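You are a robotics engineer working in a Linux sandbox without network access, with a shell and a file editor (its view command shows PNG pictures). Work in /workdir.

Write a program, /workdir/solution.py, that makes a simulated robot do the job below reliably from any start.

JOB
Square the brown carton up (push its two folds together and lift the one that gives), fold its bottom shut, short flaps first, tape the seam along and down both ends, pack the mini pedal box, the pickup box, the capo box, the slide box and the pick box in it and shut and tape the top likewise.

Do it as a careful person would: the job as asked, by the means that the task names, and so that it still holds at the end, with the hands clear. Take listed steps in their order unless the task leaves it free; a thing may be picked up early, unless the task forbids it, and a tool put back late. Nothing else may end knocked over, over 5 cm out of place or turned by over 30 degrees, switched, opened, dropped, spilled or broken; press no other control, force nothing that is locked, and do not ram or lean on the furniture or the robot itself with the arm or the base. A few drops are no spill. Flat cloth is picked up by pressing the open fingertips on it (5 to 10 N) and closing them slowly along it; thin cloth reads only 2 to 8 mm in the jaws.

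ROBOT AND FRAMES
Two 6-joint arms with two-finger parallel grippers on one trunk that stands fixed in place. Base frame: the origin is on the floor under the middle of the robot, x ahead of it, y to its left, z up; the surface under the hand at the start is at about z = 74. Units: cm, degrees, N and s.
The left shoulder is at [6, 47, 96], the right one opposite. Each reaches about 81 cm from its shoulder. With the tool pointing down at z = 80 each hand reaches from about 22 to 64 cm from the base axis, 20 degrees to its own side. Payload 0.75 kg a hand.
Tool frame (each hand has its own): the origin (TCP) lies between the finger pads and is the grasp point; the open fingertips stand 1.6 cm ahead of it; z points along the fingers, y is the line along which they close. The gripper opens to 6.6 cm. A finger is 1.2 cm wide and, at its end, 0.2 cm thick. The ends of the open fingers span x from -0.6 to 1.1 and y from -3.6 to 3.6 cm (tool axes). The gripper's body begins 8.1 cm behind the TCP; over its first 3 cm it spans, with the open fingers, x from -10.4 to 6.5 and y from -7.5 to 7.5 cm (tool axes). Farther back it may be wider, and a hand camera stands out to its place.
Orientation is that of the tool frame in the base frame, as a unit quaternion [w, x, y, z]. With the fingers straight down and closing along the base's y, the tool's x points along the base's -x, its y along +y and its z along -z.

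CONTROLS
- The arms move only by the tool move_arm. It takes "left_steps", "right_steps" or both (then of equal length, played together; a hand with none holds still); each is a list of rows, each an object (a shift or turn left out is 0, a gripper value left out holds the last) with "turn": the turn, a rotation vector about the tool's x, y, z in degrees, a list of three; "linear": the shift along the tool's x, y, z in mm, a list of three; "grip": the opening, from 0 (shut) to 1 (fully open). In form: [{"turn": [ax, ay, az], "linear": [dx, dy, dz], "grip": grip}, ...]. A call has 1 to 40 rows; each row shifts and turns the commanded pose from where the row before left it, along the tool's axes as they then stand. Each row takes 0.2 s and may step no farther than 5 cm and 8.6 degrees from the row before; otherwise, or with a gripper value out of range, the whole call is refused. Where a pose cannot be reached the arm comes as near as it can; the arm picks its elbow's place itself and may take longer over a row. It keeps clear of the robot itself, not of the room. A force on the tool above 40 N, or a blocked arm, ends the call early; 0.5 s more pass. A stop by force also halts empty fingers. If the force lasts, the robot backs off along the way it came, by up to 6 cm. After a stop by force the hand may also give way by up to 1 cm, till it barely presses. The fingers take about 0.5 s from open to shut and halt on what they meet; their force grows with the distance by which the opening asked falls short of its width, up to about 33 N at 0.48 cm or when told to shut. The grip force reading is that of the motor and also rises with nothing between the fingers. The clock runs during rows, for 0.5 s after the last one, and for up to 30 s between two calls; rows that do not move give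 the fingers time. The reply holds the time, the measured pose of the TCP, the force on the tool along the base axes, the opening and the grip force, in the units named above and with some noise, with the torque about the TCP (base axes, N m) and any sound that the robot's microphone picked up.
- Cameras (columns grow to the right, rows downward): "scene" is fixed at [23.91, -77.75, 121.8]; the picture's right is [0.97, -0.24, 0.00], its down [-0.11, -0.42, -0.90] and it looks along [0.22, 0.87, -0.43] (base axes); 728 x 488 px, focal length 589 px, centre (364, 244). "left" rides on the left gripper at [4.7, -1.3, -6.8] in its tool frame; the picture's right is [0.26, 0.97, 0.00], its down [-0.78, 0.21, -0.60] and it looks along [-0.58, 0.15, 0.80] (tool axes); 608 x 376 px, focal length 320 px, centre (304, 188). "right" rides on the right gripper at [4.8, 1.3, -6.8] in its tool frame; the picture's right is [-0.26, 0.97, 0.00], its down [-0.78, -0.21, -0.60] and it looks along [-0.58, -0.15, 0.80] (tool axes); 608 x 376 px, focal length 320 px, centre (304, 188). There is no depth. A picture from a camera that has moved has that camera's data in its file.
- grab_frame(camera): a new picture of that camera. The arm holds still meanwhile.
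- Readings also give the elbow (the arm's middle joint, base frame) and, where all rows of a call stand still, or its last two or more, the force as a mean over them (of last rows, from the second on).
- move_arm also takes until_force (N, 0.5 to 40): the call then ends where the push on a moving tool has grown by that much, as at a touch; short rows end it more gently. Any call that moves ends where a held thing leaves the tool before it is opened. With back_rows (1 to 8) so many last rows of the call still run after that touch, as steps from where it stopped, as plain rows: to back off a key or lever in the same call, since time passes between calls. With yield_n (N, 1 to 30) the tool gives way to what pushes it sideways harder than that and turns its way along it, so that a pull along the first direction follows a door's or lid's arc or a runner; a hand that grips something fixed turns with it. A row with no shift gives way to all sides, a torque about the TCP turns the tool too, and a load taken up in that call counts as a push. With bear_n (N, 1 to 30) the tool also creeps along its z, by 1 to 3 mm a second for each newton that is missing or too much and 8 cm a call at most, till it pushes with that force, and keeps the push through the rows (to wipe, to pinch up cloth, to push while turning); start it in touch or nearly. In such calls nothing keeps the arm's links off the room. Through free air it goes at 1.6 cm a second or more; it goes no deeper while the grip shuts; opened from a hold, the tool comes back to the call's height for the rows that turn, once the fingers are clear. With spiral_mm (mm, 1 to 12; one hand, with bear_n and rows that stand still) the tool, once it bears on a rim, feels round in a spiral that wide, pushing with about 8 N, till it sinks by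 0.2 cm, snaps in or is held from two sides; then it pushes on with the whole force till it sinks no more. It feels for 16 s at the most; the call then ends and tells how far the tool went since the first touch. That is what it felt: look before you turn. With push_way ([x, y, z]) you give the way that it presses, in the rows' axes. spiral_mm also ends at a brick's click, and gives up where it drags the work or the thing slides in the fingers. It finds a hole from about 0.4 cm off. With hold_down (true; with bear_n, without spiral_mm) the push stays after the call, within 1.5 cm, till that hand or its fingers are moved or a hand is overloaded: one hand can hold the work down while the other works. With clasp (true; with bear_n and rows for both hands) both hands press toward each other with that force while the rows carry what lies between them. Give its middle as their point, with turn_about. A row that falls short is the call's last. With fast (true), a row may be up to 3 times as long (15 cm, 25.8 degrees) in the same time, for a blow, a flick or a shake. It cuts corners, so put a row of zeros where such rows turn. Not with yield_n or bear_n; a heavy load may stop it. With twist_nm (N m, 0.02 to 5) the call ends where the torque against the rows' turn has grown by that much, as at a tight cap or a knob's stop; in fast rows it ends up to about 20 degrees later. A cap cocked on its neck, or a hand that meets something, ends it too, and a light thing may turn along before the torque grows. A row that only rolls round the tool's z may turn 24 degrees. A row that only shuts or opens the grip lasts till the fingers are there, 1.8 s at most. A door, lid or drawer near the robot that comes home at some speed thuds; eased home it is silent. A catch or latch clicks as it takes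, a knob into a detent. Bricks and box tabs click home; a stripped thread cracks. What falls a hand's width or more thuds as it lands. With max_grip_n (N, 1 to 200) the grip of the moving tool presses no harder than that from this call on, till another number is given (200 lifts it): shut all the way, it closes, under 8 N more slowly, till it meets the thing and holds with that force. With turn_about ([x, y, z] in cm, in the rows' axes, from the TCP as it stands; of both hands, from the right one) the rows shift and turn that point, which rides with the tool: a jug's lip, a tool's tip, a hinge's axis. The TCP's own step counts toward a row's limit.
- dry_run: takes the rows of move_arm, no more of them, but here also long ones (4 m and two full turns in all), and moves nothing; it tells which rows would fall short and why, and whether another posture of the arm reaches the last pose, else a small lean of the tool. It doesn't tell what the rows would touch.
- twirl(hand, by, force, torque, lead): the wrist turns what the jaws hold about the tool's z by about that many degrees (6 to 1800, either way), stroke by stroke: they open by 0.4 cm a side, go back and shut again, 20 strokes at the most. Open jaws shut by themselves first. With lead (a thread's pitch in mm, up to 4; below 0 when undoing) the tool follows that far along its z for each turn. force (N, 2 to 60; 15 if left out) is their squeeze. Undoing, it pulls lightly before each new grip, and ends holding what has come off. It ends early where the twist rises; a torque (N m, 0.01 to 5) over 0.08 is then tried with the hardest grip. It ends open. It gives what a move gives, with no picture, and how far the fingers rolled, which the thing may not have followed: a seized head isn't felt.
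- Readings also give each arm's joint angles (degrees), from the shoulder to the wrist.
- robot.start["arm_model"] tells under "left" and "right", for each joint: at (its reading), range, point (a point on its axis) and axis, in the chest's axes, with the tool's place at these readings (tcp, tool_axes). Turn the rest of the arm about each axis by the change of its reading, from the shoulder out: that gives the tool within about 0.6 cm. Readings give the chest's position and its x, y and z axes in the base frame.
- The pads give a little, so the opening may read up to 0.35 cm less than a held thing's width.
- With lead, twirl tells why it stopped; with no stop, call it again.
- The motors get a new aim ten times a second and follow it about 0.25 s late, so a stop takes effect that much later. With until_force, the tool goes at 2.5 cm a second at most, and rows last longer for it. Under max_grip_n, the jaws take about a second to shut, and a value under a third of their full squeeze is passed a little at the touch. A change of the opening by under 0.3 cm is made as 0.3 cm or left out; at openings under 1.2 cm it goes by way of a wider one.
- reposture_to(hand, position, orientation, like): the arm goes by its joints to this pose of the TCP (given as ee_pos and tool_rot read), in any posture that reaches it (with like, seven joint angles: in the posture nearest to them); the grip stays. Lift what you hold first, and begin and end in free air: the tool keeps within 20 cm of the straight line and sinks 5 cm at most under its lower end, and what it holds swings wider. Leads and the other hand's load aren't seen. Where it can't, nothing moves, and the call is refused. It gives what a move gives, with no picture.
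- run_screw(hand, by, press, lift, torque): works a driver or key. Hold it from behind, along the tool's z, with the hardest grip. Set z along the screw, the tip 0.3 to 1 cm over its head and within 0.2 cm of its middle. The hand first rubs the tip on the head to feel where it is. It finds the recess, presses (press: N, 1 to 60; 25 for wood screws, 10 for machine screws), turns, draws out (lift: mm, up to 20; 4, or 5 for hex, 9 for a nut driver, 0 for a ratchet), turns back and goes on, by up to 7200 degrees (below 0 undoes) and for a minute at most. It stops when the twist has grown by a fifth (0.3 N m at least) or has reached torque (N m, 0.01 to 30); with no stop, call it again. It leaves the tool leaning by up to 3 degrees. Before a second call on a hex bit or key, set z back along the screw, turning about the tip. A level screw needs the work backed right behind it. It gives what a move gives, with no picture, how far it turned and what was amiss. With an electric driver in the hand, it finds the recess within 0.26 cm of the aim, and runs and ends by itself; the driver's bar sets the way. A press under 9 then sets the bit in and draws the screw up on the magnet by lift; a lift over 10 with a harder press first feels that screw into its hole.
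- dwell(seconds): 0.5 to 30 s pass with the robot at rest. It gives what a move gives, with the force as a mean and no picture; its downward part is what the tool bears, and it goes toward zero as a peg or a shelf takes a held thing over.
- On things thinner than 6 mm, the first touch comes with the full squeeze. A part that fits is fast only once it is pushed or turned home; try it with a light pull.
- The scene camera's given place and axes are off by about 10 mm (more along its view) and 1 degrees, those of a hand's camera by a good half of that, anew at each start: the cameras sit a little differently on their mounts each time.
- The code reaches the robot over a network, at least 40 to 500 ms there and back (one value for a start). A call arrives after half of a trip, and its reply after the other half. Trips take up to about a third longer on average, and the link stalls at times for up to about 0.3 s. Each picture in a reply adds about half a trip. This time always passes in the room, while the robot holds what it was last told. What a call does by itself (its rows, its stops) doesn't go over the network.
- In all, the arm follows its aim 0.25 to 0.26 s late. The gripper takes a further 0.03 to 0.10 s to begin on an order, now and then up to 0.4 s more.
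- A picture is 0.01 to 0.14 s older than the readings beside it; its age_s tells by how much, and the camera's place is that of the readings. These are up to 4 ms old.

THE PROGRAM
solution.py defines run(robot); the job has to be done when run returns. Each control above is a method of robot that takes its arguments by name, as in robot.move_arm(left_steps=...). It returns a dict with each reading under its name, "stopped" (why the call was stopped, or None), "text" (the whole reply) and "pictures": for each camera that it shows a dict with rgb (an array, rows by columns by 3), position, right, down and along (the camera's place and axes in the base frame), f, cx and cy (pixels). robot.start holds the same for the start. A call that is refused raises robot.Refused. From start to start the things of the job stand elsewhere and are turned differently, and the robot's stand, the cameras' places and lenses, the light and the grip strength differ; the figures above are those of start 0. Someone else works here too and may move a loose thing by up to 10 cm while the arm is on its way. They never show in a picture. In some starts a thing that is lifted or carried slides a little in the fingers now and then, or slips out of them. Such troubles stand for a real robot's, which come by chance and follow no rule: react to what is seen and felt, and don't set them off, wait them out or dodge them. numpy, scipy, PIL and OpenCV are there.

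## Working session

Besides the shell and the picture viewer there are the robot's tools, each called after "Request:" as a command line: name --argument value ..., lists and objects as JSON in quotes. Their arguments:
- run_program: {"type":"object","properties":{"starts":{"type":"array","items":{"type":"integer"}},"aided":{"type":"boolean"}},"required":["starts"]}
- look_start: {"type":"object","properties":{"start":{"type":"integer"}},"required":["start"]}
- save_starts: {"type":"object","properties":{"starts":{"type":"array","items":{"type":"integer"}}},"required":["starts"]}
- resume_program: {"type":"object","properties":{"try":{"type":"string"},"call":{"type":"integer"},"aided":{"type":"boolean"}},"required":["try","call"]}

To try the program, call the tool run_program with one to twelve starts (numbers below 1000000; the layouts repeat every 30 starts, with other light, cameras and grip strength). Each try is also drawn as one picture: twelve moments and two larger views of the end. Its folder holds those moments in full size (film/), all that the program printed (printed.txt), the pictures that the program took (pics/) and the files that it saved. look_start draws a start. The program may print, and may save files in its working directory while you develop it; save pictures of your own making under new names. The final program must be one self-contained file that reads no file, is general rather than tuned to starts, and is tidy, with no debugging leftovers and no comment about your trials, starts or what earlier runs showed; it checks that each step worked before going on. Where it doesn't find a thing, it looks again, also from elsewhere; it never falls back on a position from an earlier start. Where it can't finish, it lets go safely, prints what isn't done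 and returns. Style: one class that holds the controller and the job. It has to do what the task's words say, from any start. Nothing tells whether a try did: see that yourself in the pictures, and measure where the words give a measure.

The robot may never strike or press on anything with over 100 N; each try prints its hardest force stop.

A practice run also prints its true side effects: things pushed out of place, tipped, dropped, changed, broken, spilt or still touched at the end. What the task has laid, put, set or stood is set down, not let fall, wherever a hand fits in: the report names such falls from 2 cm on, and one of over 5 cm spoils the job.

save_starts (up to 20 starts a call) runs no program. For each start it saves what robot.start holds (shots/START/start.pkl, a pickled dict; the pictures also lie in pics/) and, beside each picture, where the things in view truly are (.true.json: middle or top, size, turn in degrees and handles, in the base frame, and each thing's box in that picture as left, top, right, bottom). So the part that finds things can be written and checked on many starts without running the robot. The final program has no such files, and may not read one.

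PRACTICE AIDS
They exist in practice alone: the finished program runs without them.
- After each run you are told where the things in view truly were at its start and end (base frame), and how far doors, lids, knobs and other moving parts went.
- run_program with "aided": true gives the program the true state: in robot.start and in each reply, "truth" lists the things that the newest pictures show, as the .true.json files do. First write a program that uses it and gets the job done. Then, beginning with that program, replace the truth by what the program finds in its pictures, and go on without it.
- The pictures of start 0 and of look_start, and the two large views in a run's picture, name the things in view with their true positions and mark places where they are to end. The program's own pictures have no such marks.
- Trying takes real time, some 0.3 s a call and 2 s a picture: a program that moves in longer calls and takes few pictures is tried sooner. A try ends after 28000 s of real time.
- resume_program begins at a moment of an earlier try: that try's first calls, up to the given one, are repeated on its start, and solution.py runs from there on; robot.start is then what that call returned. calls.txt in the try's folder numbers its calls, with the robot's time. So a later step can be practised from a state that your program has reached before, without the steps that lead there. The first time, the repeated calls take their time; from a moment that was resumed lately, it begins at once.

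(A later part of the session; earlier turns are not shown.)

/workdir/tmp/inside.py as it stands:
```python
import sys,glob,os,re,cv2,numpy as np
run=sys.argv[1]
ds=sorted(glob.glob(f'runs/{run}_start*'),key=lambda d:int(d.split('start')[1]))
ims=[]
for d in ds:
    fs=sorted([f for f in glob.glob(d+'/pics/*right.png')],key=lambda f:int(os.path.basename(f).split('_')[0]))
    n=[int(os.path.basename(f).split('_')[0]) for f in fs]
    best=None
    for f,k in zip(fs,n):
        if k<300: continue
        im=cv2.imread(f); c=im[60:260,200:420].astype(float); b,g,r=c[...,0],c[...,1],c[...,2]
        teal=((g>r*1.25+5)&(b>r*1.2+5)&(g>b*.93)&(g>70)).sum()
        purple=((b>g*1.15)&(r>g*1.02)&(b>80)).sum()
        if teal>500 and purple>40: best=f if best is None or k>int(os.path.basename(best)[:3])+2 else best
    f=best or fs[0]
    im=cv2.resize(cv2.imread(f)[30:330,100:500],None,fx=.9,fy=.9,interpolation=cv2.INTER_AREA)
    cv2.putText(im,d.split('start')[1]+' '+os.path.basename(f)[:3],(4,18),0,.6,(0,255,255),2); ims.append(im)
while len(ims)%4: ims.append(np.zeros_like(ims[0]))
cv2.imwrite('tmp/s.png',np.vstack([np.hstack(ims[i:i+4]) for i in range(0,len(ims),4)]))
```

Request:
run_program --starts '[1017,1038,1074,1118,1156,1193,1229,1242,1275,1299,1341,1351]'

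```text
start 1017: the program ran to its end; ended at 1182 s after 491 calls; force stops 0; side effects: none; picture: runs/079_start1017/film.png
truly, at the start (base frame, cm): mini pedal box middle [42.8, 16.2, 76.6], turned 117.0 degrees; brown carton inside top [32.0, -16.3, 82.3], turned -76.0 degrees; pickup box middle [36.5, 28.7, 76.0], turned 117.0 degrees; capo box middle [52.3, 17.7, 75.6], turned 115.0 degrees; slide box middle [47.5, 27.4, 76.0], turned 115.0 degrees; pick box middle [43.0, 36.1, 75.4], turned 118.0 degrees; blue order tray middle [43.6, 24.7, 74.6], turned 27.0 degrees; brown carton left bottom flap middle [27.1, -14.5, 74.8], turned to 0.0 degrees (shut 90.0, open 0.0); brown carton left wall middle [35.6, -12.3, 74.8], turned to 2.0 degrees (shut 90.0, open 0.0); brown carton front bottom flap middle [27.5, -17.5, 74.2], turned to 0.0 degrees (shut 90.0, open 0.0); brown carton left top flap middle [44.0, -10.1, 74.8], turned to 0.0 degrees (shut 90.0, open 0.0); brown carton front top flap middle [45.2, -12.9, 74.2], turned to 0.0 degrees (shut 90.0, open 0.0); brown carton back bottom flap middle [31.5, -33.0, 75.1], turned to 0.0 degrees (shut 90.0, open 0.0); brown carton back wall middle [40.3, -30.7, 75.1], turned to 178.0 degrees (shut 90.0, open 0.0); brown carton right bottom flap middle [32.6, -35.8, 74.5], turned to -0.0 degrees (shut 90.0, open 0.0); brown carton right wall middle [41.1, -33.6, 74.5], turned to 2.0 degrees (shut 90.0, open 0.0)
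truly, at the end (base frame, cm): brown carton middle [33.3, -20.3, 79.2], turned 134.0 degrees; brown carton front top flap middle [36.2, -17.5, 84.3], turned to 90.2 degrees (shut 90.0, open 0.0); brown carton left top flap middle [44.0, -19.6, 83.9], turned to 89.9 degrees (shut 90.0, open 0.0); brown carton left wall middle [46.9, -22.5, 79.2], turned to 89.2 degrees (shut 90.0, open 0.0); red tape gun middle [47.8, -46.7, 76.9], turned 10.0 degrees; brown carton back top flap middle [42.0, -11.6, 84.3], turned to 90.2 degrees (shut 90.0, open 0.0); brown carton right top flap middle [34.1, -9.4, 83.9], turned to 89.9 degrees (shut 90.0, open 0.0); blue order tray middle [43.6, 24.7, 74.6], turned 27.0 degrees; brown carton back wall middle [44.9, -8.7, 79.2], turned to 90.8 degrees (shut 90.0, open 0.0); brown carton right wall middle [31.3, -6.5, 79.2], turned to 89.2 degrees (shut 90.0, open 0.0)
truly, parts that move: brown carton left bottom flap turns from 90 (shut) to 0 (open) degrees: 0 at the start, 0 to 152.6 on the way, 89.7 at the end; brown carton left wall turns from 90 (shut) to 0 (open) degrees: 2 at the start, 2 to 135 on the way, 89.2 at the end; brown carton front bottom flap turns from 90 (shut) to 0 (open) degrees: 0 at the start, 0 to 91.7 on the way, 90 at the end; brown carton left top flap turns from 90 (shut) to 0 (open) degrees: 0 at the start, 0 to 136.8 on the way, 89.9 at the end; brown carton front top flap turns from 90 (shut) to 0 (open) degrees: 0 at the start, -85.5 to 90.5 on the way, 90.2 at the end; brown carton back bottom flap turns from 90 (shut) to 0 (open) degrees: 0 at the start, -6.8 to 91.7 on the way, 90 at the end; brown carton back wall turns from 90 (shut) to 0 (open) degrees: 178 at the start, 45 to 178 on the way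, 90.8 at the end; brown carton right bottom flap turns from 90 (shut) to 0 (open) degrees: -0 at the start, -0 to 137.9 on the way, 89.7 at the end
The carton is packed and taped shut.

start 1038: the program ran to its end; ended at 1267 s after 467 calls; force stops 0; side effects: none; picture: runs/079_start1038/film.png
truly, at the start (base frame, cm): brown carton middle [31.7, -30.6, 74.2], turned -107.0 degrees; mini pedal box middle [41.1, -1.5, 76.6], turned 124.0 degrees; brown carton inside top [27.5, -29.3, 82.3], turned -107.0 degrees; pickup box middle [33.3, 10.1, 76.0], turned 124.0 degrees; capo box middle [50.4, 1.1, 75.6], turned 122.0 degrees; slide box middle [44.4, 10.1, 76.0], turned 122.0 degrees; pick box middle [38.9, 18.3, 75.4], turned 125.0 degrees; blue order tray middle [40.9, 7.1, 74.6], turned 34.0 degrees; brown carton front top flap middle [40.5, -33.2, 74.2], turned to 0.0 degrees (shut 90.0, open 0.0); brown carton back top flap middle [35.8, -48.5, 75.1], turned to 0.0 degrees (shut 90.0, open 0.0); brown carton left top flap middle [41.0, -30.2, 74.8], turned to 0.0 degrees (shut 90.0, open 0.0); brown carton right top flap middle [34.6, -51.3, 74.5], turned to -0.0 degrees (shut 90.0, open 0.0); brown carton back wall middle [27.1, -45.9, 75.1], turned to 178.0 degrees (shut 90.0, open 0.0); brown carton left wall middle [32.6, -27.7, 74.8], turned to 2.0 degrees (shut 90.0, open 0.0); carton leaflet middle [63.6, -35.1, 87.3], turned -92.0 degrees; brown carton right wall middle [26.2, -48.8, 74.5], turned to 2.0 degrees (shut 90.0, open 0.0)
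truly, at the end (base frame, cm): brown carton middle [41.6, -13.0, 79.2], turned -46.0 degrees; brown carton right top flap middle [40.6, -23.8, 83.9], turned to 90.0 degrees (shut 90.0, open 0.0); brown carton back top flap middle [32.7, -21.5, 84.3], turned to 90.1 degrees (shut 90.0, open 0.0); brown carton back wall middle [29.8, -24.4, 79.2], turned to 90.2 degrees (shut 90.0, open 0.0); brown carton right wall middle [43.4, -26.8, 79.2], turned to 89.8 degrees (shut 90.0, open 0.0); brown carton front top flap middle [38.6, -15.8, 84.3], turned to 90.3 degrees (shut 90.0, open 0.0); brown carton left top flap middle [30.7, -13.5, 83.9], turned to 90.0 degrees (shut 90.0, open 0.0); carton leaflet middle [63.6, -35.1, 87.3], turned -92.0 degrees; brown carton left wall middle [27.9, -10.6, 79.2], turned to 89.8 degrees (shut 90.0, open 0.0); red tape gun middle [38.8, -68.3, 76.9], turned 0.0 degrees
truly, parts that move: brown carton front top flap turns from 90 (shut) to 0 (open) degrees: 0 at the start, -4.9 to 90.9 on the way, 90.3 at the end; brown carton back top flap turns from 90 (shut) to 0 (open) degrees: 0 at the start, -82.7 to 90.9 on the way, 90.1 at the end; brown carton left top flap turns from 90 (shut) to 0 (open) degrees: 0 at the start, 0 to 136.7 on the way, 90 at the end; brown carton right top flap turns from 90 (shut) to 0 (open) degrees: -0 at the start, -0 to 136.9 on the way, 90 at the end; brown carton back wall turns from 90 (shut) to 0 (open) degrees: 178 at the start, 45 to 178 on the way, 90.2 at the end; brown carton left wall turns from 90 (shut) to 0 (open) degrees: 2 at the start, 2 to 135.1 on the way, 89.8 at the end; brown carton right wall turns from 90 (shut) to 0 (open) degrees: 2 at the start, 2 to 135.1 on the way, 89.8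 at the end; brown carton left bottom flap turns from 90 (shut) to 0 (open) degrees: 0 at the start, 0 to 141.4 on the way, 89.8 at the end
While trying to pack the slide box: the slide box is not between the fingers.
The carton is packed and taped shut.

start 1074: the program ran to its end; ended at 1255 s after 521 calls; force stops 0; side effects: none; picture: runs/079_start1074/film.png
truly, at the start (base frame, cm): mini pedal box middle [40.1, 35.3, 76.6], turned -91.0 degrees; brown carton inside top [31.3, -1.4, 82.3], turned -91.0 degrees; pickup box middle [40.0, 21.3, 76.0], turned -91.0 degrees; capo box middle [31.0, 38.4, 75.6], turned -93.0 degrees; slide box middle [30.8, 27.6, 76.0], turned -93.0 degrees; pick box middle [30.7, 17.8, 75.4], turned -90.0 degrees; brown carton left wall middle [35.9, 1.5, 74.8], turned to 2.0 degrees (shut 90.0, open 0.0); brown carton left bottom flap middle [27.1, 1.7, 74.8], turned to 0.0 degrees (shut 90.0, open 0.0); brown carton front bottom flap middle [26.7, -1.3, 74.2], turned to 0.0 degrees (shut 90.0, open 0.0); brown carton back wall middle [35.5, -17.5, 75.1], turned to 178.0 degrees (shut 90.0, open 0.0); brown carton left top flap middle [44.6, 1.4, 74.8], turned to 0.0 degrees (shut 90.0, open 0.0); brown carton front top flap middle [44.9, -1.6, 74.2], turned to 0.0 degrees (shut 90.0, open 0.0); brown carton back bottom flap middle [26.3, -17.3, 75.1], turned to 0.0 degrees (shut 90.0, open 0.0); brown carton back top flap middle [44.6, -17.6, 75.1], turned to 0.0 degrees (shut 90.0, open 0.0); brown carton right wall middle [35.4, -20.5, 74.5], turned to 2.0 degrees (shut 90.0, open 0.0); brown carton right bottom flap middle [26.7, -20.3, 74.5], turned to -0.0 degrees (shut 90.0, open 0.0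)
truly, at the end (base frame, cm): brown carton middle [33.7, -18.1, 79.2], turned 132.0 degrees; brown carton front top flap middle [36.7, -15.4, 84.3], turned to 90.2 degrees (shut 90.0, open 0.0); red tape gun middle [41.9, -39.6, 76.9], turned -4.0 degrees; brown carton left top flap middle [44.5, -17.9, 83.9], turned to 90.0 degrees (shut 90.0, open 0.0); blue order tray middle [35.5, 28.2, 74.6], turned 179.0 degrees; brown carton left wall middle [47.2, -20.9, 79.2], turned to 89.8 degrees (shut 90.0, open 0.0); brown carton back top flap middle [42.8, -9.8, 84.3], turned to 90.3 degrees (shut 90.0, open 0.0); brown carton right top flap middle [35.0, -7.3, 83.9], turned to 90.0 degrees (shut 90.0, open 0.0); brown carton front bottom flap middle [36.7, -15.4, 74.2], turned to 90.0 degrees (shut 90.0, open 0.0); brown carton back wall middle [45.8, -7.1, 79.2], turned to 90.2 degrees (shut 90.0, open 0.0); brown carton right wall middle [32.3, -4.3, 79.2], turned to 89.8 degrees (shut 90.0, open 0.0)
truly, parts that move: brown carton left wall turns from 90 (shut) to 0 (open) degrees: 2 at the start, 2 to 135 on the way, 89.8 at the end; brown carton left bottom flap turns from 90 (shut) to 0 (open) degrees: 0 at the start, 0 to 153.4 on the way, 89.7 at the end; brown carton front bottom flap turns from 90 (shut) to 0 (open) degrees: 0 at the start, 0 to 91.3 on the way, 90 at the end; brown carton back wall turns from 90 (shut) to 0 (open) degrees: 178 at the start, 45 to 178 on the way, 90.2 at the end; brown carton left top flap turns from 90 (shut) to 0 (open) degrees: 0 at the start, 0 to 136.8 on the way, 90 at the end; brown carton front top flap turns from 90 (shut) to 0 (open) degrees: 0 at the start, -84.7 to 91 on the way, 90.2 at the end; brown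 carton back bottom flap turns from 90 (shut) to 0 (open) degrees: 0 at the start, -6 to 91.2 on the way, 90 at the end; brown carton back top flap turns from 90 (shut) to 0 (open) degrees: 0 at the start, -5.7 to 91.1 on the way, 90.3 at the end
While trying to pack the pickup box: the carton seems to have moved.
While trying to pack the mini pedal box: the carton seems to have moved.
While trying to tape the top: the tape gun seems to have moved.
The carton is packed and taped shut.

start 1118: the program ran to its end; ended at 1489 s after 524 calls; force stops 0; side effects: none; picture: runs/079_start1118/film.png
truly, at the start (base frame, cm): brown carton middle [35.0, -4.0, 74.2], turned -90.0 degrees; mini pedal box middle [32.4, 26.2, 76.6], turned 76.0 degrees; brown carton inside top [30.5, -4.0, 82.3], turned -90.0 degrees; pickup box middle [35.8, 39.8, 76.0], turned 76.0 degrees; capo box middle [40.6, 21.1, 75.6], turned 74.0 degrees; slide box middle [43.2, 31.6, 76.0], turned 74.0 degrees; pick box middle [45.6, 41.1, 75.4], turned 77.0 degrees; brown carton left bottom flap middle [26.3, -1.0, 74.8], turned to 0.0 degrees (shut 90.0, open 0.0); brown carton left wall middle [35.0, -1.0, 74.8], turned to 2.0 degrees (shut 90.0, open 0.0); brown carton front bottom flap middle [25.9, -4.0, 74.2], turned to 0.0 degrees (shut 90.0, open 0.0); brown carton left top flap middle [43.7, -1.0, 74.8], turned to 0.0 degrees (shut 90.0, open 0.0); brown carton front top flap middle [44.1, -4.0, 74.2], turned to 0.0 degrees (shut 90.0, open 0.0); brown carton back bottom flap middle [25.9, -20.0, 75.1], turned to 0.0 degrees (shut 90.0, open 0.0); blue order tray middle [38.6, 32.1, 74.6], turned -14.0 degrees; brown carton back wall middle [35.0, -20.0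, 75.1], turned to 178.0 degrees (shut 90.0, open 0.0); brown carton back top flap middle [44.1, -20.0, 75.1], turned to 0.0 degrees (shut 90.0, open 0.0)
truly, at the end (base frame, cm): brown carton middle [30.8, -20.3, 79.2], turned 129.0 degrees; brown carton left top flap middle [41.6, -20.7, 83.9], turned to 90.0 degrees (shut 90.0, open 0.0); brown carton front top flap middle [34.0, -17.8, 84.3], turned to 90.2 degrees (shut 90.0, open 0.0); red tape gun middle [38.3, -38.5, 76.9], turned -1.0 degrees; brown carton left wall middle [44.1, -23.9, 79.2], turned to 89.4 degrees (shut 90.0, open 0.0); blue order tray middle [38.6, 32.1, 74.6], turned -14.0 degrees; brown carton back top flap middle [40.3, -12.5, 84.3], turned to 90.3 degrees (shut 90.0, open 0.0); brown carton right top flap middle [32.7, -9.6, 83.9], turned to 90.0 degrees (shut 90.0, open 0.0); brown carton front bottom flap middle [34.0, -17.8, 74.2], turned to 90.0 degrees (shut 90.0, open 0.0); brown carton back wall middle [43.5, -10.0, 79.2], turned to 90.6 degrees (shut 90.0, open 0.0); brown carton right wall middle [30.2, -6.4, 79.2], turned to 89.4 degrees (shut 90.0, open 0.0); brown carton back bottom flap middle [40.3, -12.5, 74.2], turned to 90.0 degrees (shut 90.0, open 0.0)
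truly, parts that move: brown carton left bottom flap turns from 90 (shut) to 0 (open) degrees: 0 at the start, 0 to 150.4 on the way, 89.7 at the end; brown carton left wall turns from 90 (shut) to 0 (open) degrees: 2 at the start, 2 to 135 on the way, 89.4 at the end; brown carton front bottom flap turns from 90 (shut) to 0 (open) degrees: 0 at the start, 0 to 91.2 on the way, 90 at the end; brown carton left top flap turns from 90 (shut) to 0 (open) degrees: 0 at the start, 0 to 136.8 on the way, 90 at the end; brown carton front top flap turns from 90 (shut) to 0 (open) degrees: 0 at the start, -85.6 to 90.6 on the way, 90.2 at the end; brown carton back bottom flap turns from 90 (shut) to 0 (open) degrees: 0 at the start, -5.5 to 91.2 on the way, 90 at the end; brown carton back wall turns from 90 (shut) to 0 (open) degrees: 178 at the start, 45 to 178 on the way, 90.6 at the end; brown carton back top flap turns from 90 (shut) to 0 (open) degrees: 0 at the start, -3 to 90.6 on the way, 90.3 at the end
While trying to pack the pickup box: what the left hand held has slipped out.
While trying to pack the slide box: what the left hand held has slipped out.
While trying to pack the mini pedal box: what the left hand held has slipped out.
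The carton is packed and taped shut.

start 1156: the program ran to its end; ended at 1584 s after 559 calls; force stops 0; side effects: none; picture: runs/079_start1156/film.png
truly, at the start (base frame, cm): mini pedal box middle [35.8, 25.4, 76.6], turned -12.0 degrees; brown carton inside top [25.8, -14.2, 82.3], turned -74.0 degrees; pickup box middle [49.5, 22.5, 76.0], turned -12.0 degrees; capo box middle [31.0, 16.9, 75.6], turned -14.0 degrees; slide box middle [41.6, 14.8, 76.0], turned -14.0 degrees; pick box middle [51.2, 12.8, 75.4], turned -11.0 degrees; brown carton left wall middle [29.2, -10.1, 74.8], turned to 2.0 degrees (shut 90.0, open 0.0); brown carton left top flap middle [37.7, -7.8, 74.8], turned to 0.0 degrees (shut 90.0, open 0.0); brown carton front top flap middle [38.9, -10.6, 74.2], turned to 0.0 degrees (shut 90.0, open 0.0); brown carton left bottom flap middle [20.8, -12.5, 74.8], turned to 0.0 degrees (shut 90.0, open 0.0); brown carton front bottom flap middle [21.3, -15.5, 74.2], turned to 0.0 degrees (shut 90.0, open 0.0); brown carton back wall middle [34.4, -28.4, 75.1], turned to 178.0 degrees (shut 90.0, open 0.0); brown carton back top flap middle [43.2, -26.0, 75.1], turned to 0.0 degrees (shut 90.0, open 0.0); brown carton right wall middle [35.2, -31.3, 74.5], turned to 2.0 degrees (shut 90.0, open 0.0); brown carton back bottom flap middle [25.6, -30.9, 75.1], turned to 0.0 degrees (shut 90.0, open 0.0); brown carton right top flap middle [43.6, -29.0, 74.5], turned to -0.0 degrees (shut 90.0, open 0.0)
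truly, at the end (base frame, cm): brown carton middle [29.5, -19.3, 79.2], turned 133.0 degrees; brown carton left top flap middle [40.4, -18.9, 83.9], turned to 90.0 degrees (shut 90.0, open 0.0); brown carton front top flap middle [32.5, -16.5, 84.3], turned to 90.2 degrees (shut 90.0, open 0.0); red tape gun middle [35.9, -47.6, 76.9], turned 5.0 degrees; brown carton left wall middle [43.2, -21.9, 79.2], turned to 89.9 degrees (shut 90.0, open 0.0); brown carton back top flap middle [38.5, -10.9, 84.3], turned to 90.3 degrees (shut 90.0, open 0.0); brown carton right top flap middle [30.6, -8.5, 83.9], turned to 90.0 degrees (shut 90.0, open 0.0); blue order tray middle [41.9, 19.4, 74.6], turned -102.0 degrees; brown carton front bottom flap middle [32.5, -16.5, 74.2], turned to 90.0 degrees (shut 90.0, open 0.0); brown carton back wall middle [41.5, -8.1, 79.2], turned to 90.1 degrees (shut 90.0, open 0.0); carton leaflet middle [61.7, -17.2, 87.3], turned -90.0 degrees; brown carton right wall middle [27.8, -5.6, 79.2], turned to 89.9 degrees (shut 90.0, open 0.0)
truly, parts that move: brown carton left wall turns from 90 (shut) to 0 (open) degrees: 2 at the start, 2 to 135 on the way, 89.9 at the end; brown carton left top flap turns from 90 (shut) to 0 (open) degrees: 0 at the start, 0 to 136.9 on the way, 90 at the end; brown carton front top flap turns from 90 (shut) to 0 (open) degrees: 0 at the start, -84.1 to 90.9 on the way, 90.2 at the end; brown carton left bottom flap turns from 90 (shut) to 0 (open) degrees: 0 at the start, 0 to 153 on the way, 89.7 at the end; brown carton front bottom flap turns from 90 (shut) to 0 (open) degrees: 0 at the start, -1.5 to 91.2 on the way, 90 at the end; brown carton back wall turns from 90 (shut) to 0 (open) degrees: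 178 at the start, 45 to 178 on the way, 90.1 at the end; brown carton back top flap turns from 90 (shut) to 0 (open) degrees: 0 at the start, -4.3 to 91 on the way, 90.3 at the end; brown carton right wall turns from 90 (shut) to 0 (open) degrees: 2 at the start, 2 to 135 on the way, 89.9 at the end
While trying to square the carton up: the carton is not to be found.
While trying to pack the pick box: the pick box is not to be found.
Moving the carton, as there is no room to hold the carton for taping.
The carton is packed and taped shut.

start 1193: the program ran to its end; ended at 1194 s after 475 calls; force stops 0; side effects: none; picture: runs/079_start1193/film.png
truly, at the start (base frame, cm): mini pedal box middle [43.4, 16.4, 76.6], turned 149.0 degrees; brown carton inside top [30.5, -14.0, 82.3], turned -90.0 degrees; pickup box middle [31.4, 23.5, 76.0], turned 149.0 degrees; capo box middle [50.7, 22.7, 75.6], turned 147.0 degrees; slide box middle [41.4, 28.3, 76.0], turned 147.0 degrees; pick box middle [33.0, 33.3, 75.4], turned 150.0 degrees; brown carton left wall middle [35.0, -11.0, 74.8], turned to 2.0 degrees (shut 90.0, open 0.0); blue order tray middle [39.6, 24.0, 74.6], turned 59.0 degrees; brown carton left bottom flap middle [26.3, -11.0, 74.8], turned to 0.0 degrees (shut 90.0, open 0.0); brown carton left top flap middle [43.7, -11.0, 74.8], turned to 0.0 degrees (shut 90.0, open 0.0); brown carton front bottom flap middle [25.9, -14.0, 74.2], turned to 0.0 degrees (shut 90.0, open 0.0); brown carton front top flap middle [44.1, -14.0, 74.2], turned to 0.0 degrees (shut 90.0, open 0.0); brown carton back wall middle [35.0, -30.0, 75.1], turned to 178.0 degrees (shut 90.0, open 0.0); brown carton back bottom flap middle [25.9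, -30.0, 75.1], turned to 0.0 degrees (shut 90.0, open 0.0); brown carton back top flap middle [44.1, -30.0, 75.1], turned to 0.0 degrees (shut 90.0, open 0.0); carton leaflet middle [63.0, -16.0, 87.3], turned -90.0 degrees
truly, at the end (base frame, cm): brown carton middle [30.9, -20.8, 79.2], turned 131.0 degrees; brown carton left top flap middle [41.6, -20.8, 83.9], turned to 90.0 degrees (shut 90.0, open 0.0); brown carton front top flap middle [34.0, -18.1, 84.3], turned to 90.2 degrees (shut 90.0, open 0.0); red tape gun middle [38.3, -48.5, 76.9], turned 5.0 degrees; brown carton left wall middle [44.3, -23.8, 79.2], turned to 89.1 degrees (shut 90.0, open 0.0); brown carton back top flap middle [40.1, -12.6, 84.3], turned to 90.3 degrees (shut 90.0, open 0.0); blue order tray middle [39.6, 24.0, 74.6], turned 59.0 degrees; brown carton right top flap middle [32.4, -9.9, 83.9], turned to 90.0 degrees (shut 90.0, open 0.0); brown carton back wall middle [43.1, -9.9, 79.2], turned to 90.9 degrees (shut 90.0, open 0.0); brown carton right wall middle [29.7, -6.9, 79.2], turned to 89.1 degrees (shut 90.0, open 0.0); carton leaflet middle [63.0, -16.0, 87.3], turned -90.0 degrees
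truly, parts that move: brown carton left wall turns from 90 (shut) to 0 (open) degrees: 2 at the start, 2 to 135 on the way, 89.1 at the end; brown carton left bottom flap turns from 90 (shut) to 0 (open) degrees: 0 at the start, 0 to 153.7 on the way, 89.7 at the end; brown carton left top flap turns from 90 (shut) to 0 (open) degrees: 0 at the start, 0 to 136.8 on the way, 90 at the end; brown carton front bottom flap turns from 90 (shut) to 0 (open) degrees: 0 at the start, 0 to 91.9 on the way, 90 at the end; brown carton front top flap turns from 90 (shut) to 0 (open) degrees: 0 at the start, -84.2 to 90.5 on the way, 90.2 at the end; brown carton back wall turns from 90 (shut) to 0 (open) degrees: 178 at the start, 45 to 178 on the way, 90.9 at the end; brown carton back bottom flap turns from 90 (shut) to 0 (open) degrees: 0 at the start, -5.7 to 91.8 on the way, 90 at the end; brown carton back top flap turns from 90 (shut) to 0 (open) degrees: 0 at the start, -4.7 to 90.4 on the way, 90.3 at the end
The carton is packed and taped shut.

start 1229: the program ran to its end; ended at 1301 s after 483 calls; force stops 0; side effects: none; picture: runs/079_start1229/film.png
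truly, at the start (base frame, cm): mini pedal box middle [57.8, 31.7, 76.6], turned -146.0 degrees; brown carton inside top [35.5, -9.0, 82.3], turned -90.0 degrees; pickup box middle [46.3, 23.8, 76.0], turned -146.0 degrees; capo box middle [55.1, 41.0, 75.6], turned -148.0 degrees; slide box middle [46.2, 34.9, 76.0], turned -148.0 degrees; pick box middle [38.1, 29.4, 75.4], turned -145.0 degrees; brown carton left bottom flap middle [31.3, -6.0, 74.8], turned to 0.0 degrees (shut 90.0, open 0.0); brown carton front bottom flap middle [30.9, -9.0, 74.2], turned to 0.0 degrees (shut 90.0, open 0.0); brown carton left wall middle [40.0, -6.0, 74.8], turned to 2.0 degrees (shut 90.0, open 0.0); brown carton left top flap middle [48.7, -6.0, 74.8], turned to 0.0 degrees (shut 90.0, open 0.0); brown carton back bottom flap middle [30.9, -25.0, 75.1], turned to 0.0 degrees (shut 90.0, open 0.0); brown carton front top flap middle [49.1, -9.0, 74.2], turned to 0.0 degrees (shut 90.0, open 0.0); brown carton back wall middle [40.0, -25.0, 75.1], turned to 178.0 degrees (shut 90.0, open 0.0); blue order tray middle [49.3, 31.4, 74.6], turned 124.0 degrees; brown carton right bottom flap middle [31.3, -28.0, 74.5], turned to -0.0 degrees (shut 90.0, open 0.0); brown carton right wall middle [40.0, -28.0, 74.5], turned to 2.0 degrees (shut 90.0, open 0.0)
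truly, at the end (base frame, cm): brown carton middle [33.3, -19.6, 79.2], turned 133.0 degrees; brown carton front top flap middle [36.2, -16.8, 84.3], turned to 90.2 degrees (shut 90.0, open 0.0); brown carton left top flap middle [44.1, -19.2, 83.9], turned to 90.0 degrees (shut 90.0, open 0.0); red tape gun middle [43.1, -44.4, 76.9], turned -10.0 degrees; brown carton left wall middle [46.9, -22.1, 79.2], turned to 89.5 degrees (shut 90.0, open 0.0); blue order tray middle [49.3, 31.4, 74.6], turned 124.0 degrees; brown carton back top flap middle [42.1, -11.1, 84.3], turned to 90.3 degrees (shut 90.0, open 0.0); brown carton right top flap middle [34.3, -8.8, 83.9], turned to 90.0 degrees (shut 90.0, open 0.0); brown carton front bottom flap middle [36.2, -16.8, 74.2], turned to 90.0 degrees (shut 90.0, open 0.0); brown carton back wall middle [45.1, -8.3, 79.2], turned to 90.5 degrees (shut 90.0, open 0.0); brown carton right wall middle [31.5, -5.9, 79.2], turned to 89.5 degrees (shut 90.0, open 0.0)
truly, parts that move: brown carton left bottom flap turns from 90 (shut) to 0 (open) degrees: 0 at the start, 0 to 152.8 on the way, 89.7 at the end; brown carton front bottom flap turns from 90 (shut) to 0 (open) degrees: 0 at the start, 0 to 90.9 on the way, 90 at the end; brown carton left wall turns from 90 (shut) to 0 (open) degrees: 2 at the start, 2 to 135 on the way, 89.5 at the end; brown carton left top flap turns from 90 (shut) to 0 (open) degrees: 0 at the start, 0 to 136.9 on the way, 90 at the end; brown carton back bottom flap turns from 90 (shut) to 0 (open) degrees: 0 at the start, -6.1 to 90.7 on the way, 90 at the end; brown carton front top flap turns from 90 (shut) to 0 (open) degrees: 0 at the start, -82 to 91 on the way, 90.2 at the end; brown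 carton back wall turns from 90 (shut) to 0 (open) degrees: 178 at the start, 45 to 178 on the way, 90.5 at the end; brown carton right bottom flap turns from 90 (shut) to 0 (open) degrees: -0 at the start, -0 to 143 on the way, 89.7 at the end
While trying to turn the carton over: the carton seems to have moved.
The carton is packed and taped shut.

start 1242: the program ran to its end; ended at 1187 s after 494 calls; force stops 0; side effects: none; picture: runs/079_start1242/film.png
truly, at the start (base frame, cm): brown carton middle [42.4, -23.2, 74.2], turned -91.0 degrees; mini pedal box middle [54.4, 17.9, 76.6], turned -114.0 degrees; brown carton inside top [37.9, -23.1, 82.3], turned -91.0 degrees; pickup box middle [48.6, 5.1, 76.0], turned -114.0 degrees; capo box middle [47.2, 24.4, 75.6], turned -116.0 degrees; slide box middle [42.8, 14.5, 76.0], turned -116.0 degrees; pick box middle [38.7, 5.6, 75.4], turned -113.0 degrees; brown carton left wall middle [42.4, -20.2, 74.8], turned to 2.0 degrees (shut 90.0, open 0.0); brown carton left bottom flap middle [33.7, -20.0, 74.8], turned to 0.0 degrees (shut 90.0, open 0.0); brown carton front bottom flap middle [33.3, -23.0, 74.2], turned to 0.0 degrees (shut 90.0, open 0.0); brown carton left top flap middle [51.2, -20.3, 74.8], turned to 0.0 degrees (shut 90.0, open 0.0); brown carton front top flap middle [51.5, -23.4, 74.2], turned to 0.0 degrees (shut 90.0, open 0.0); brown carton back wall middle [42.1, -39.2, 75.1], turned to 178.0 degrees (shut 90.0, open 0.0); brown carton back bottom flap middle [32.9, -39.0, 75.1], turned to 0.0 degrees (shut 90.0, open 0.0); brown carton back top flap middle [51.2, -39.3, 75.1], turned to 0.0 degrees (shut 90.0, open 0.0); brown carton right wall middle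 [42.0, -42.2, 74.5], turned to 2.0 degrees (shut 90.0, open 0.0)
truly, at the end (base frame, cm): brown carton middle [32.1, -19.3, 79.2], turned 139.0 degrees; brown carton front top flap middle [34.8, -16.3, 84.3], turned to 90.2 degrees (shut 90.0, open 0.0); brown carton left top flap middle [42.8, -17.8, 83.9], turned to 90.0 degrees (shut 90.0, open 0.0); brown carton left wall middle [45.9, -20.5, 79.2], turned to 89.6 degrees (shut 90.0, open 0.0); brown carton back top flap middle [40.1, -10.0, 84.3], turned to 90.3 degrees (shut 90.0, open 0.0); brown carton right top flap middle [32.1, -8.5, 83.9], turned to 90.0 degrees (shut 90.0, open 0.0); brown carton front bottom flap middle [34.8, -16.3, 74.2], turned to 90.0 degrees (shut 90.0, open 0.0); red tape gun middle [43.6, -63.9, 76.9], turned 0.0 degrees; carton leaflet middle [68.0, -31.0, 87.3], turned -90.0 degrees; brown carton back wall middle [42.8, -6.9, 79.2], turned to 90.4 degrees (shut 90.0, open 0.0); brown carton right wall middle [29.0, -5.8, 79.2], turned to 89.6 degrees (shut 90.0, open 0.0); blue order tray middle [47.2, 13.2, 74.6], turned 156.0 degrees
truly, parts that move: brown carton left wall turns from 90 (shut) to 0 (open) degrees: 2 at the start, 2 to 135.1 on the way, 89.6 at the end; brown carton left bottom flap turns from 90 (shut) to 0 (open) degrees: 0 at the start, 0 to 152.6 on the way, 89.7 at the end; brown carton front bottom flap turns from 90 (shut) to 0 (open) degrees: 0 at the start, 0 to 91.4 on the way, 90 at the end; brown carton left top flap turns from 90 (shut) to 0 (open) degrees: 0 at the start, 0 to 136.9 on the way, 90 at the end; brown carton front top flap turns from 90 (shut) to 0 (open) degrees: 0 at the start, -82.8 to 90.8 on the way, 90.2 at the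 end; brown carton back wall turns from 90 (shut) to 0 (open) degrees: 178 at the start, 45 to 178 on the way, 90.4 at the end; brown carton back bottom flap turns from 90 (shut) to 0 (open) degrees: 0 at the start, -5.8 to 91 on the way, 90 at the end; brown carton back top flap turns from 90 (shut) to 0 (open) degrees: 0 at the start, -4 to 90.8 on the way, 90.3 at the end
While trying to pack the slide box: what the right hand held has slipped out.
While trying to pack the capo box: what the left hand held has slipped out.
The carton is packed and taped shut.

start 1275: the program ran to its end; ended at 1133 s after 474 calls; force stops 0; side effects: none; picture: runs/079_start1275/film.png
truly, at the start (base frame, cm): mini pedal box middle [35.2, 24.3, 76.6], turned 76.0 degrees; brown carton inside top [35.5, -4.0, 82.3], turned -90.0 degrees; pickup box middle [38.6, 37.8, 76.0], turned 76.0 degrees; capo box middle [43.3, 19.1, 75.6], turned 74.0 degrees; slide box middle [46.0, 29.6, 76.0], turned 74.0 degrees; pick box middle [48.4, 39.1, 75.4], turned 77.0 degrees; blue order tray middle [41.4, 30.1, 74.6], turned -14.0 degrees; brown carton left bottom flap middle [31.3, -1.0, 74.8], turned to 0.0 degrees (shut 90.0, open 0.0); brown carton front bottom flap middle [30.9, -4.0, 74.2], turned to 0.0 degrees (shut 90.0, open 0.0); brown carton left wall middle [40.0, -1.0, 74.8], turned to 2.0 degrees (shut 90.0, open 0.0); brown carton back bottom flap middle [30.9, -20.0, 75.1], turned to 0.0 degrees (shut 90.0, open 0.0); brown carton back wall middle [40.0, -20.0, 75.1], turned to 178.0 degrees (shut 90.0, open 0.0); brown carton right bottom flap middle [31.3, -23.0, 74.5], turned to -0.0 degrees (shut 90.0, open 0.0); brown carton left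 top flap middle [48.7, -1.0, 74.8], turned to 0.0 degrees (shut 90.0, open 0.0); brown carton front top flap middle [49.1, -4.0, 74.2], turned to 0.0 degrees (shut 90.0, open 0.0); brown carton right wall middle [40.0, -23.0, 74.5], turned to 2.0 degrees (shut 90.0, open 0.0)
truly, at the end (base frame, cm): brown carton middle [33.1, -18.8, 79.2], turned 135.0 degrees; brown carton front top flap middle [36.0, -15.9, 84.3], turned to 90.2 degrees (shut 90.0, open 0.0); brown carton left top flap middle [43.9, -18.1, 83.9], turned to 90.0 degrees (shut 90.0, open 0.0); red tape gun middle [43.0, -38.4, 76.9], turned -1.0 degrees; brown carton left wall middle [46.8, -20.9, 79.2], turned to 89.3 degrees (shut 90.0, open 0.0); blue order tray middle [41.4, 30.1, 74.6], turned -14.0 degrees; brown carton back top flap middle [41.8, -10.0, 84.3], turned to 90.3 degrees (shut 90.0, open 0.0); brown carton right top flap middle [33.9, -7.9, 83.9], turned to 90.0 degrees (shut 90.0, open 0.0); brown carton front bottom flap middle [36.0, -15.9, 74.2], turned to 90.0 degrees (shut 90.0, open 0.0); brown carton back wall middle [44.6, -7.2, 79.2], turned to 90.7 degrees (shut 90.0, open 0.0); brown carton right wall middle [31.0, -5.0, 79.2], turned to 89.3 degrees (shut 90.0, open 0.0)
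truly, parts that move: brown carton left bottom flap turns from 90 (shut) to 0 (open) degrees: 0 at the start, 0 to 150.6 on the way, 89.7 at the end; brown carton front bottom flap turns from 90 (shut) to 0 (open) degrees: 0 at the start, 0 to 90.5 on the way, 90 at the end; brown carton left wall turns from 90 (shut) to 0 (open) degrees: 2 at the start, 2 to 135.1 on the way, 89.3 at the end; brown carton back bottom flap turns from 90 (shut) to 0 (open) degrees: 0 at the start, -6.7 to 90.4 on the way, 90 at the end; brown carton back wall turns from 90 (shut) to 0 (open) degrees: 178 at the start, 45 to 178 on the way, 90.7 at the end; brown carton right bottom flap turns from 90 (shut) to 0 (open) degrees: -0 at the start, -0 to 147.6 on the way, 89.7 at the end; brown carton left top flap turns from 90 (shut) to 0 (open) degrees: 0 at the start, 0 to 136.8 on the way, 90 at the end; brown carton front top flap turns from 90 (shut) to 0 (open) degrees: 0 at the start, -82.8 to 90.8 on the way, 90.2 at the end
The carton is packed and taped shut.

start 1299: the program ran to its end; ended at 1238 s after 503 calls; force stops 0; side effects: none; picture: runs/079_start1299/film.png
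truly, at the start (base frame, cm): brown carton middle [40.0, -14.0, 74.2], turned -90.0 degrees; mini pedal box middle [36.6, 14.9, 76.6], turned 74.0 degrees; brown carton inside top [35.5, -14.0, 82.3], turned -90.0 degrees; pickup box middle [40.4, 28.4, 76.0], turned 74.0 degrees; capo box middle [44.7, 9.5, 75.6], turned 72.0 degrees; slide box middle [47.6, 19.9, 76.0], turned 72.0 degrees; pick box middle [50.2, 29.4, 75.4], turned 75.0 degrees; blue order tray middle [43.0, 20.6, 74.6], turned -16.0 degrees; brown carton left bottom flap middle [31.3, -11.0, 74.8], turned to 0.0 degrees (shut 90.0, open 0.0); brown carton front bottom flap middle [30.9, -14.0, 74.2], turned to 0.0 degrees (shut 90.0, open 0.0); brown carton left wall middle [40.0, -11.0, 74.8], turned to 2.0 degrees (shut 90.0, open 0.0); brown carton left top flap middle [48.7, -11.0, 74.8], turned to 0.0 degrees (shut 90.0, open 0.0); brown carton back bottom flap middle [30.9, -30.0, 75.1], turned to 0.0 degrees (shut 90.0, open 0.0); brown carton front top flap middle [49.1, -14.0, 74.2], turned to 0.0 degrees (shut 90.0, open 0.0); brown carton back wall middle [40.0, -30.0, 75.1], turned to 178.0 degrees (shut 90.0, open 0.0); brown carton right bottom flap middle [31.3, -33.0, 74.5], turned to -0.0 degrees (shut 90.0, open 0.0)
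truly, at the end (base frame, cm): brown carton middle [33.2, -19.5, 79.2], turned 133.0 degrees; brown carton front top flap middle [36.1, -16.8, 84.3], turned to 90.2 degrees (shut 90.0, open 0.0); brown carton left top flap middle [44.0, -19.2, 83.9], turned to 90.0 degrees (shut 90.0, open 0.0); red tape gun middle [42.5, -47.5, 76.9], turned 9.0 degrees; brown carton left wall middle [46.8, -22.1, 79.2], turned to 90.0 degrees (shut 90.0, open 0.0); brown carton back top flap middle [42.2, -11.2, 84.3], turned to 90.3 degrees (shut 90.0, open 0.0); brown carton right top flap middle [34.3, -8.8, 83.9], turned to 90.0 degrees (shut 90.0, open 0.0); blue order tray middle [43.0, 20.6, 74.6], turned -16.0 degrees; brown carton front bottom flap middle [36.1, -16.8, 74.2], turned to 90.0 degrees (shut 90.0, open 0.0); brown carton back wall middle [45.1, -8.4, 79.2], turned to 90.0 degrees (shut 90.0, open 0.0); brown carton right wall middle [31.5, -5.8, 79.2], turned to 90.0 degrees (shut 90.0, open 0.0)
truly, parts that move: brown carton left bottom flap turns from 90 (shut) to 0 (open) degrees: 0 at the start, 0 to 153.5 on the way, 89.7 at the end; brown carton front bottom flap turns from 90 (shut) to 0 (open) degrees: 0 at the start, 0 to 91.5 on the way, 90 at the end; brown carton left wall turns from 90 (shut) to 0 (open) degrees: 2 at the start, 2 to 135.1 on the way, 90 at the end; brown carton left top flap turns from 90 (shut) to 0 (open) degrees: 0 at the start, 0 to 136.9 on the way, 90 at the end; brown carton back bottom flap turns from 90 (shut) to 0 (open) degrees: 0 at the start, -5.5 to 91.5 on the way, 90 at the end; brown carton front top flap turns from 90 (shut) to 0 (open) degrees: 0 at the start, -86.9 to 90.9 on the way, 90.2 at the end;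 brown carton back wall turns from 90 (shut) to 0 (open) degrees: 178 at the start, 45 to 178 on the way, 90 at the end; brown carton right bottom flap turns from 90 (shut) to 0 (open) degrees: -0 at the start, -0 to 142.3 on the way, 89.7 at the end
While trying to stand the carton up: the carton seems to have moved.
While trying to pack the pick box: the pick box is not between the fingers.
The carton is packed and taped shut.

start 1341: the program ran to its end; ended at 1261 s after 511 calls; force stops 0; side effects: none; picture: runs/079_start1341/film.png
truly, at the start (base frame, cm): brown carton middle [34.0, -2.5, 74.2], turned -78.0 degrees; mini pedal box middle [49.6, 20.9, 76.6], turned 154.0 degrees; brown carton inside top [29.6, -3.4, 82.3], turned -78.0 degrees; pickup box middle [37.0, 26.9, 76.0], turned 154.0 degrees; capo box middle [56.3, 27.9, 75.6], turned 152.0 degrees; slide box middle [46.6, 32.5, 76.0], turned 152.0 degrees; pick box middle [37.7, 36.7, 75.4], turned 155.0 degrees; brown carton left wall middle [33.3, 0.5, 74.8], turned to 2.0 degrees (shut 90.0, open 0.0); brown carton back wall middle [37.2, -18.1, 75.1], turned to 178.0 degrees (shut 90.0, open 0.0); brown carton left bottom flap middle [24.8, -1.3, 74.8], turned to 0.0 degrees (shut 90.0, open 0.0); brown carton front bottom flap middle [25.0, -4.4, 74.2], turned to 0.0 degrees (shut 90.0, open 0.0); brown carton left top flap middle [41.9, 2.3, 74.8], turned to 0.0 degrees (shut 90.0, open 0.0); brown carton front top flap middle [42.9, -0.6, 74.2], turned to 0.0 degrees (shut 90.0, open 0.0); brown carton back bottom flap middle [28.3, -20.0, 75.1], turned to 0.0 degrees (shut 90.0, open 0.0); brown carton back top flap middle [46.2, -16.2, 75.1], turned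 to 0.0 degrees (shut 90.0, open 0.0); blue order tray middle [45.1, 28.1, 74.6], turned 64.0 degrees
truly, at the end (base frame, cm): brown carton middle [30.4, -19.4, 79.2], turned 137.0 degrees; brown carton left top flap middle [41.2, -18.4, 83.9], turned to 90.0 degrees (shut 90.0, open 0.0); brown carton front top flap middle [33.2, -16.5, 84.3], turned to 90.2 degrees (shut 90.0, open 0.0); red tape gun middle [39.2, -42.7, 76.9], turned 17.0 degrees; brown carton left wall middle [44.1, -21.2, 79.2], turned to 89.9 degrees (shut 90.0, open 0.0); brown carton back top flap middle [38.8, -10.5, 84.3], turned to 90.3 degrees (shut 90.0, open 0.0); blue order tray middle [45.1, 28.1, 74.6], turned 64.0 degrees; brown carton right top flap middle [30.8, -8.6, 83.9], turned to 90.0 degrees (shut 90.0, open 0.0); brown carton back wall middle [41.6, -7.5, 79.2], turned to 90.1 degrees (shut 90.0, open 0.0); brown carton right wall middle [27.9, -5.8, 79.2], turned to 89.9 degrees (shut 90.0, open 0.0)
truly, parts that move: brown carton left wall turns from 90 (shut) to 0 (open) degrees: 2 at the start, 2 to 135 on the way, 89.9 at the end; brown carton back wall turns from 90 (shut) to 0 (open) degrees: 178 at the start, 45 to 178 on the way, 90.1 at the end; brown carton left bottom flap turns from 90 (shut) to 0 (open) degrees: 0 at the start, 0 to 153.4 on the way, 89.7 at the end; brown carton front bottom flap turns from 90 (shut) to 0 (open) degrees: 0 at the start, 0 to 91.6 on the way, 90 at the end; brown carton left top flap turns from 90 (shut) to 0 (open) degrees: 0 at the start, 0 to 136.9 on the way, 90 at the end; brown carton front top flap turns from 90 (shut) to 0 (open) degrees: 0 at the start, -82.9 to 90.9 on the way, 90.2 at the end; brown carton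 back bottom flap turns from 90 (shut) to 0 (open) degrees: 0 at the start, -5.4 to 91.4 on the way, 90 at the end; brown carton back top flap turns from 90 (shut) to 0 (open) degrees: 0 at the start, -4.2 to 90.9 on the way, 90.3 at the end
Moving the carton, as there is no room to hold the carton for taping.
The carton is packed and taped shut.

start 1351: the program ran to its end; ended at 1245 s after 506 calls; force stops 0; side effects: none; picture: runs/079_start1351/film.png
truly, at the start (base frame, cm): brown carton middle [42.2, -12.5, 74.2], turned -77.0 degrees; mini pedal box middle [52.8, 34.1, 76.6], turned -14.0 degrees; brown carton inside top [37.8, -13.5, 82.3], turned -77.0 degrees; pickup box middle [66.3, 30.6, 76.0], turned -14.0 degrees; capo box middle [47.6, 25.9, 75.6], turned -16.0 degrees; slide box middle [58.1, 23.2, 76.0], turned -16.0 degrees; pick box middle [67.6, 20.8, 75.4], turned -13.0 degrees; brown carton left bottom flap middle [33.0, -11.6, 74.8], turned to 0.0 degrees (shut 90.0, open 0.0); brown carton front bottom flap middle [33.3, -14.6, 74.2], turned to 0.0 degrees (shut 90.0, open 0.0); brown carton left wall middle [41.5, -9.6, 74.8], turned to 2.0 degrees (shut 90.0, open 0.0); brown carton left top flap middle [50.0, -7.5, 74.8], turned to 0.0 degrees (shut 90.0, open 0.0); blue order tray middle [58.6, 27.8, 74.6], turned -104.0 degrees; brown carton front top flap middle [51.1, -10.4, 74.2], turned to 0.0 degrees (shut 90.0, open 0.0); brown carton back bottom flap middle [37.0, -30.2, 75.1], turned to 0.0 degrees (shut 90.0, open 0.0); brown carton back wall middle [45.9, -28.0, 75.1], turned to 178.0 degrees (shut 90.0, open 0.0); brown carton right bottom flap middle [38.1, -33.0, 74.5], turned to -0.0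 degrees (shut 90.0, open 0.0)
truly, at the end (base frame, cm): brown carton middle [33.2, -19.1, 79.2], turned 134.0 degrees; brown carton front top flap middle [36.1, -16.3, 84.3], turned to 90.3 degrees (shut 90.0, open 0.0); brown carton left top flap middle [43.9, -18.5, 83.9], turned to 90.0 degrees (shut 90.0, open 0.0); brown carton left wall middle [46.8, -21.4, 79.2], turned to 89.5 degrees (shut 90.0, open 0.0); red tape gun middle [45.8, -48.6, 76.9], turned 11.0 degrees; brown carton back top flap middle [41.9, -10.5, 84.3], turned to 90.3 degrees (shut 90.0, open 0.0); brown carton right top flap middle [34.1, -8.2, 83.9], turned to 90.0 degrees (shut 90.0, open 0.0); brown carton back wall middle [44.8, -7.6, 79.2], turned to 90.5 degrees (shut 90.0, open 0.0); blue order tray middle [58.6, 27.8, 74.6], turned -104.0 degrees; brown carton right wall middle [31.2, -5.3, 79.2], turned to 89.5 degrees (shut 90.0, open 0.0)
truly, parts that move: brown carton left bottom flap turns from 90 (shut) to 0 (open) degrees: 0 at the start, 0 to 152.4 on the way, 89.7 at the end; brown carton front bottom flap turns from 90 (shut) to 0 (open) degrees: 0 at the start, 0 to 91.9 on the way, 90 at the end; brown carton left wall turns from 90 (shut) to 0 (open) degrees: 2 at the start, 2 to 135 on the way, 89.5 at the end; brown carton left top flap turns from 90 (shut) to 0 (open) degrees: 0 at the start, 0 to 136.9 on the way, 90 at the end; brown carton front top flap turns from 90 (shut) to 0 (open) degrees: 0 at the start, -83 to 90.8 on the way, 90.3 at the end; brown carton back bottom flap turns from 90 (shut) to 0 (open) degrees: 0 at the start, -7.4 to 91.6 on the way, 90 at the end; brown carton back wall turns from 90 (shut) to 0 (open) degrees: 178 at the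 start, 45 to 178 on the way, 90.5 at the end; brown carton right bottom flap turns from 90 (shut) to 0 (open) degrees: -0 at the start, -0 to 142.5 on the way, 89.7 at the end
While trying to turn the carton over: the carton seems to have moved.
While trying to pack the slide box: a finger has run into the slide box.
The carton is packed and taped shut.
```

```bash
cd /workdir && cmp solution.py tmp/sol_078.py && echo same && python3 tmp/inside.py 079; cp tmp/s.png tmp/in.png; python3 tmp/tapes.py 079; ls -la tmp/s.png tmp/s2.png tmp/in.png
```

```text
same
runs/079_start1017 [187, 531]
runs/079_start1038 [180, 513]
runs/079_start1074 [188, 568]
runs/079_start1118 [193, 573]
runs/079_start1156 [225, 601]
runs/079_start1193 [178, 519]
runs/079_start1229 [191, 530]
runs/079_start1242 [190, 535]
runs/079_start1275 [189, 518]
runs/079_start1299 [200, 549]
runs/079_start1341 [195, 555]
runs/079_start1351 [199, 552]
-rw-r--r-- 1 agent agent 1592626 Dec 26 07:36 tmp/in.png
-rw-r--r-- 1 agent agent 2897752 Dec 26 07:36 tmp/s.png
-rw-r--r-- 1 agent agent 2886754 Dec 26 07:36 tmp/s2.png
```

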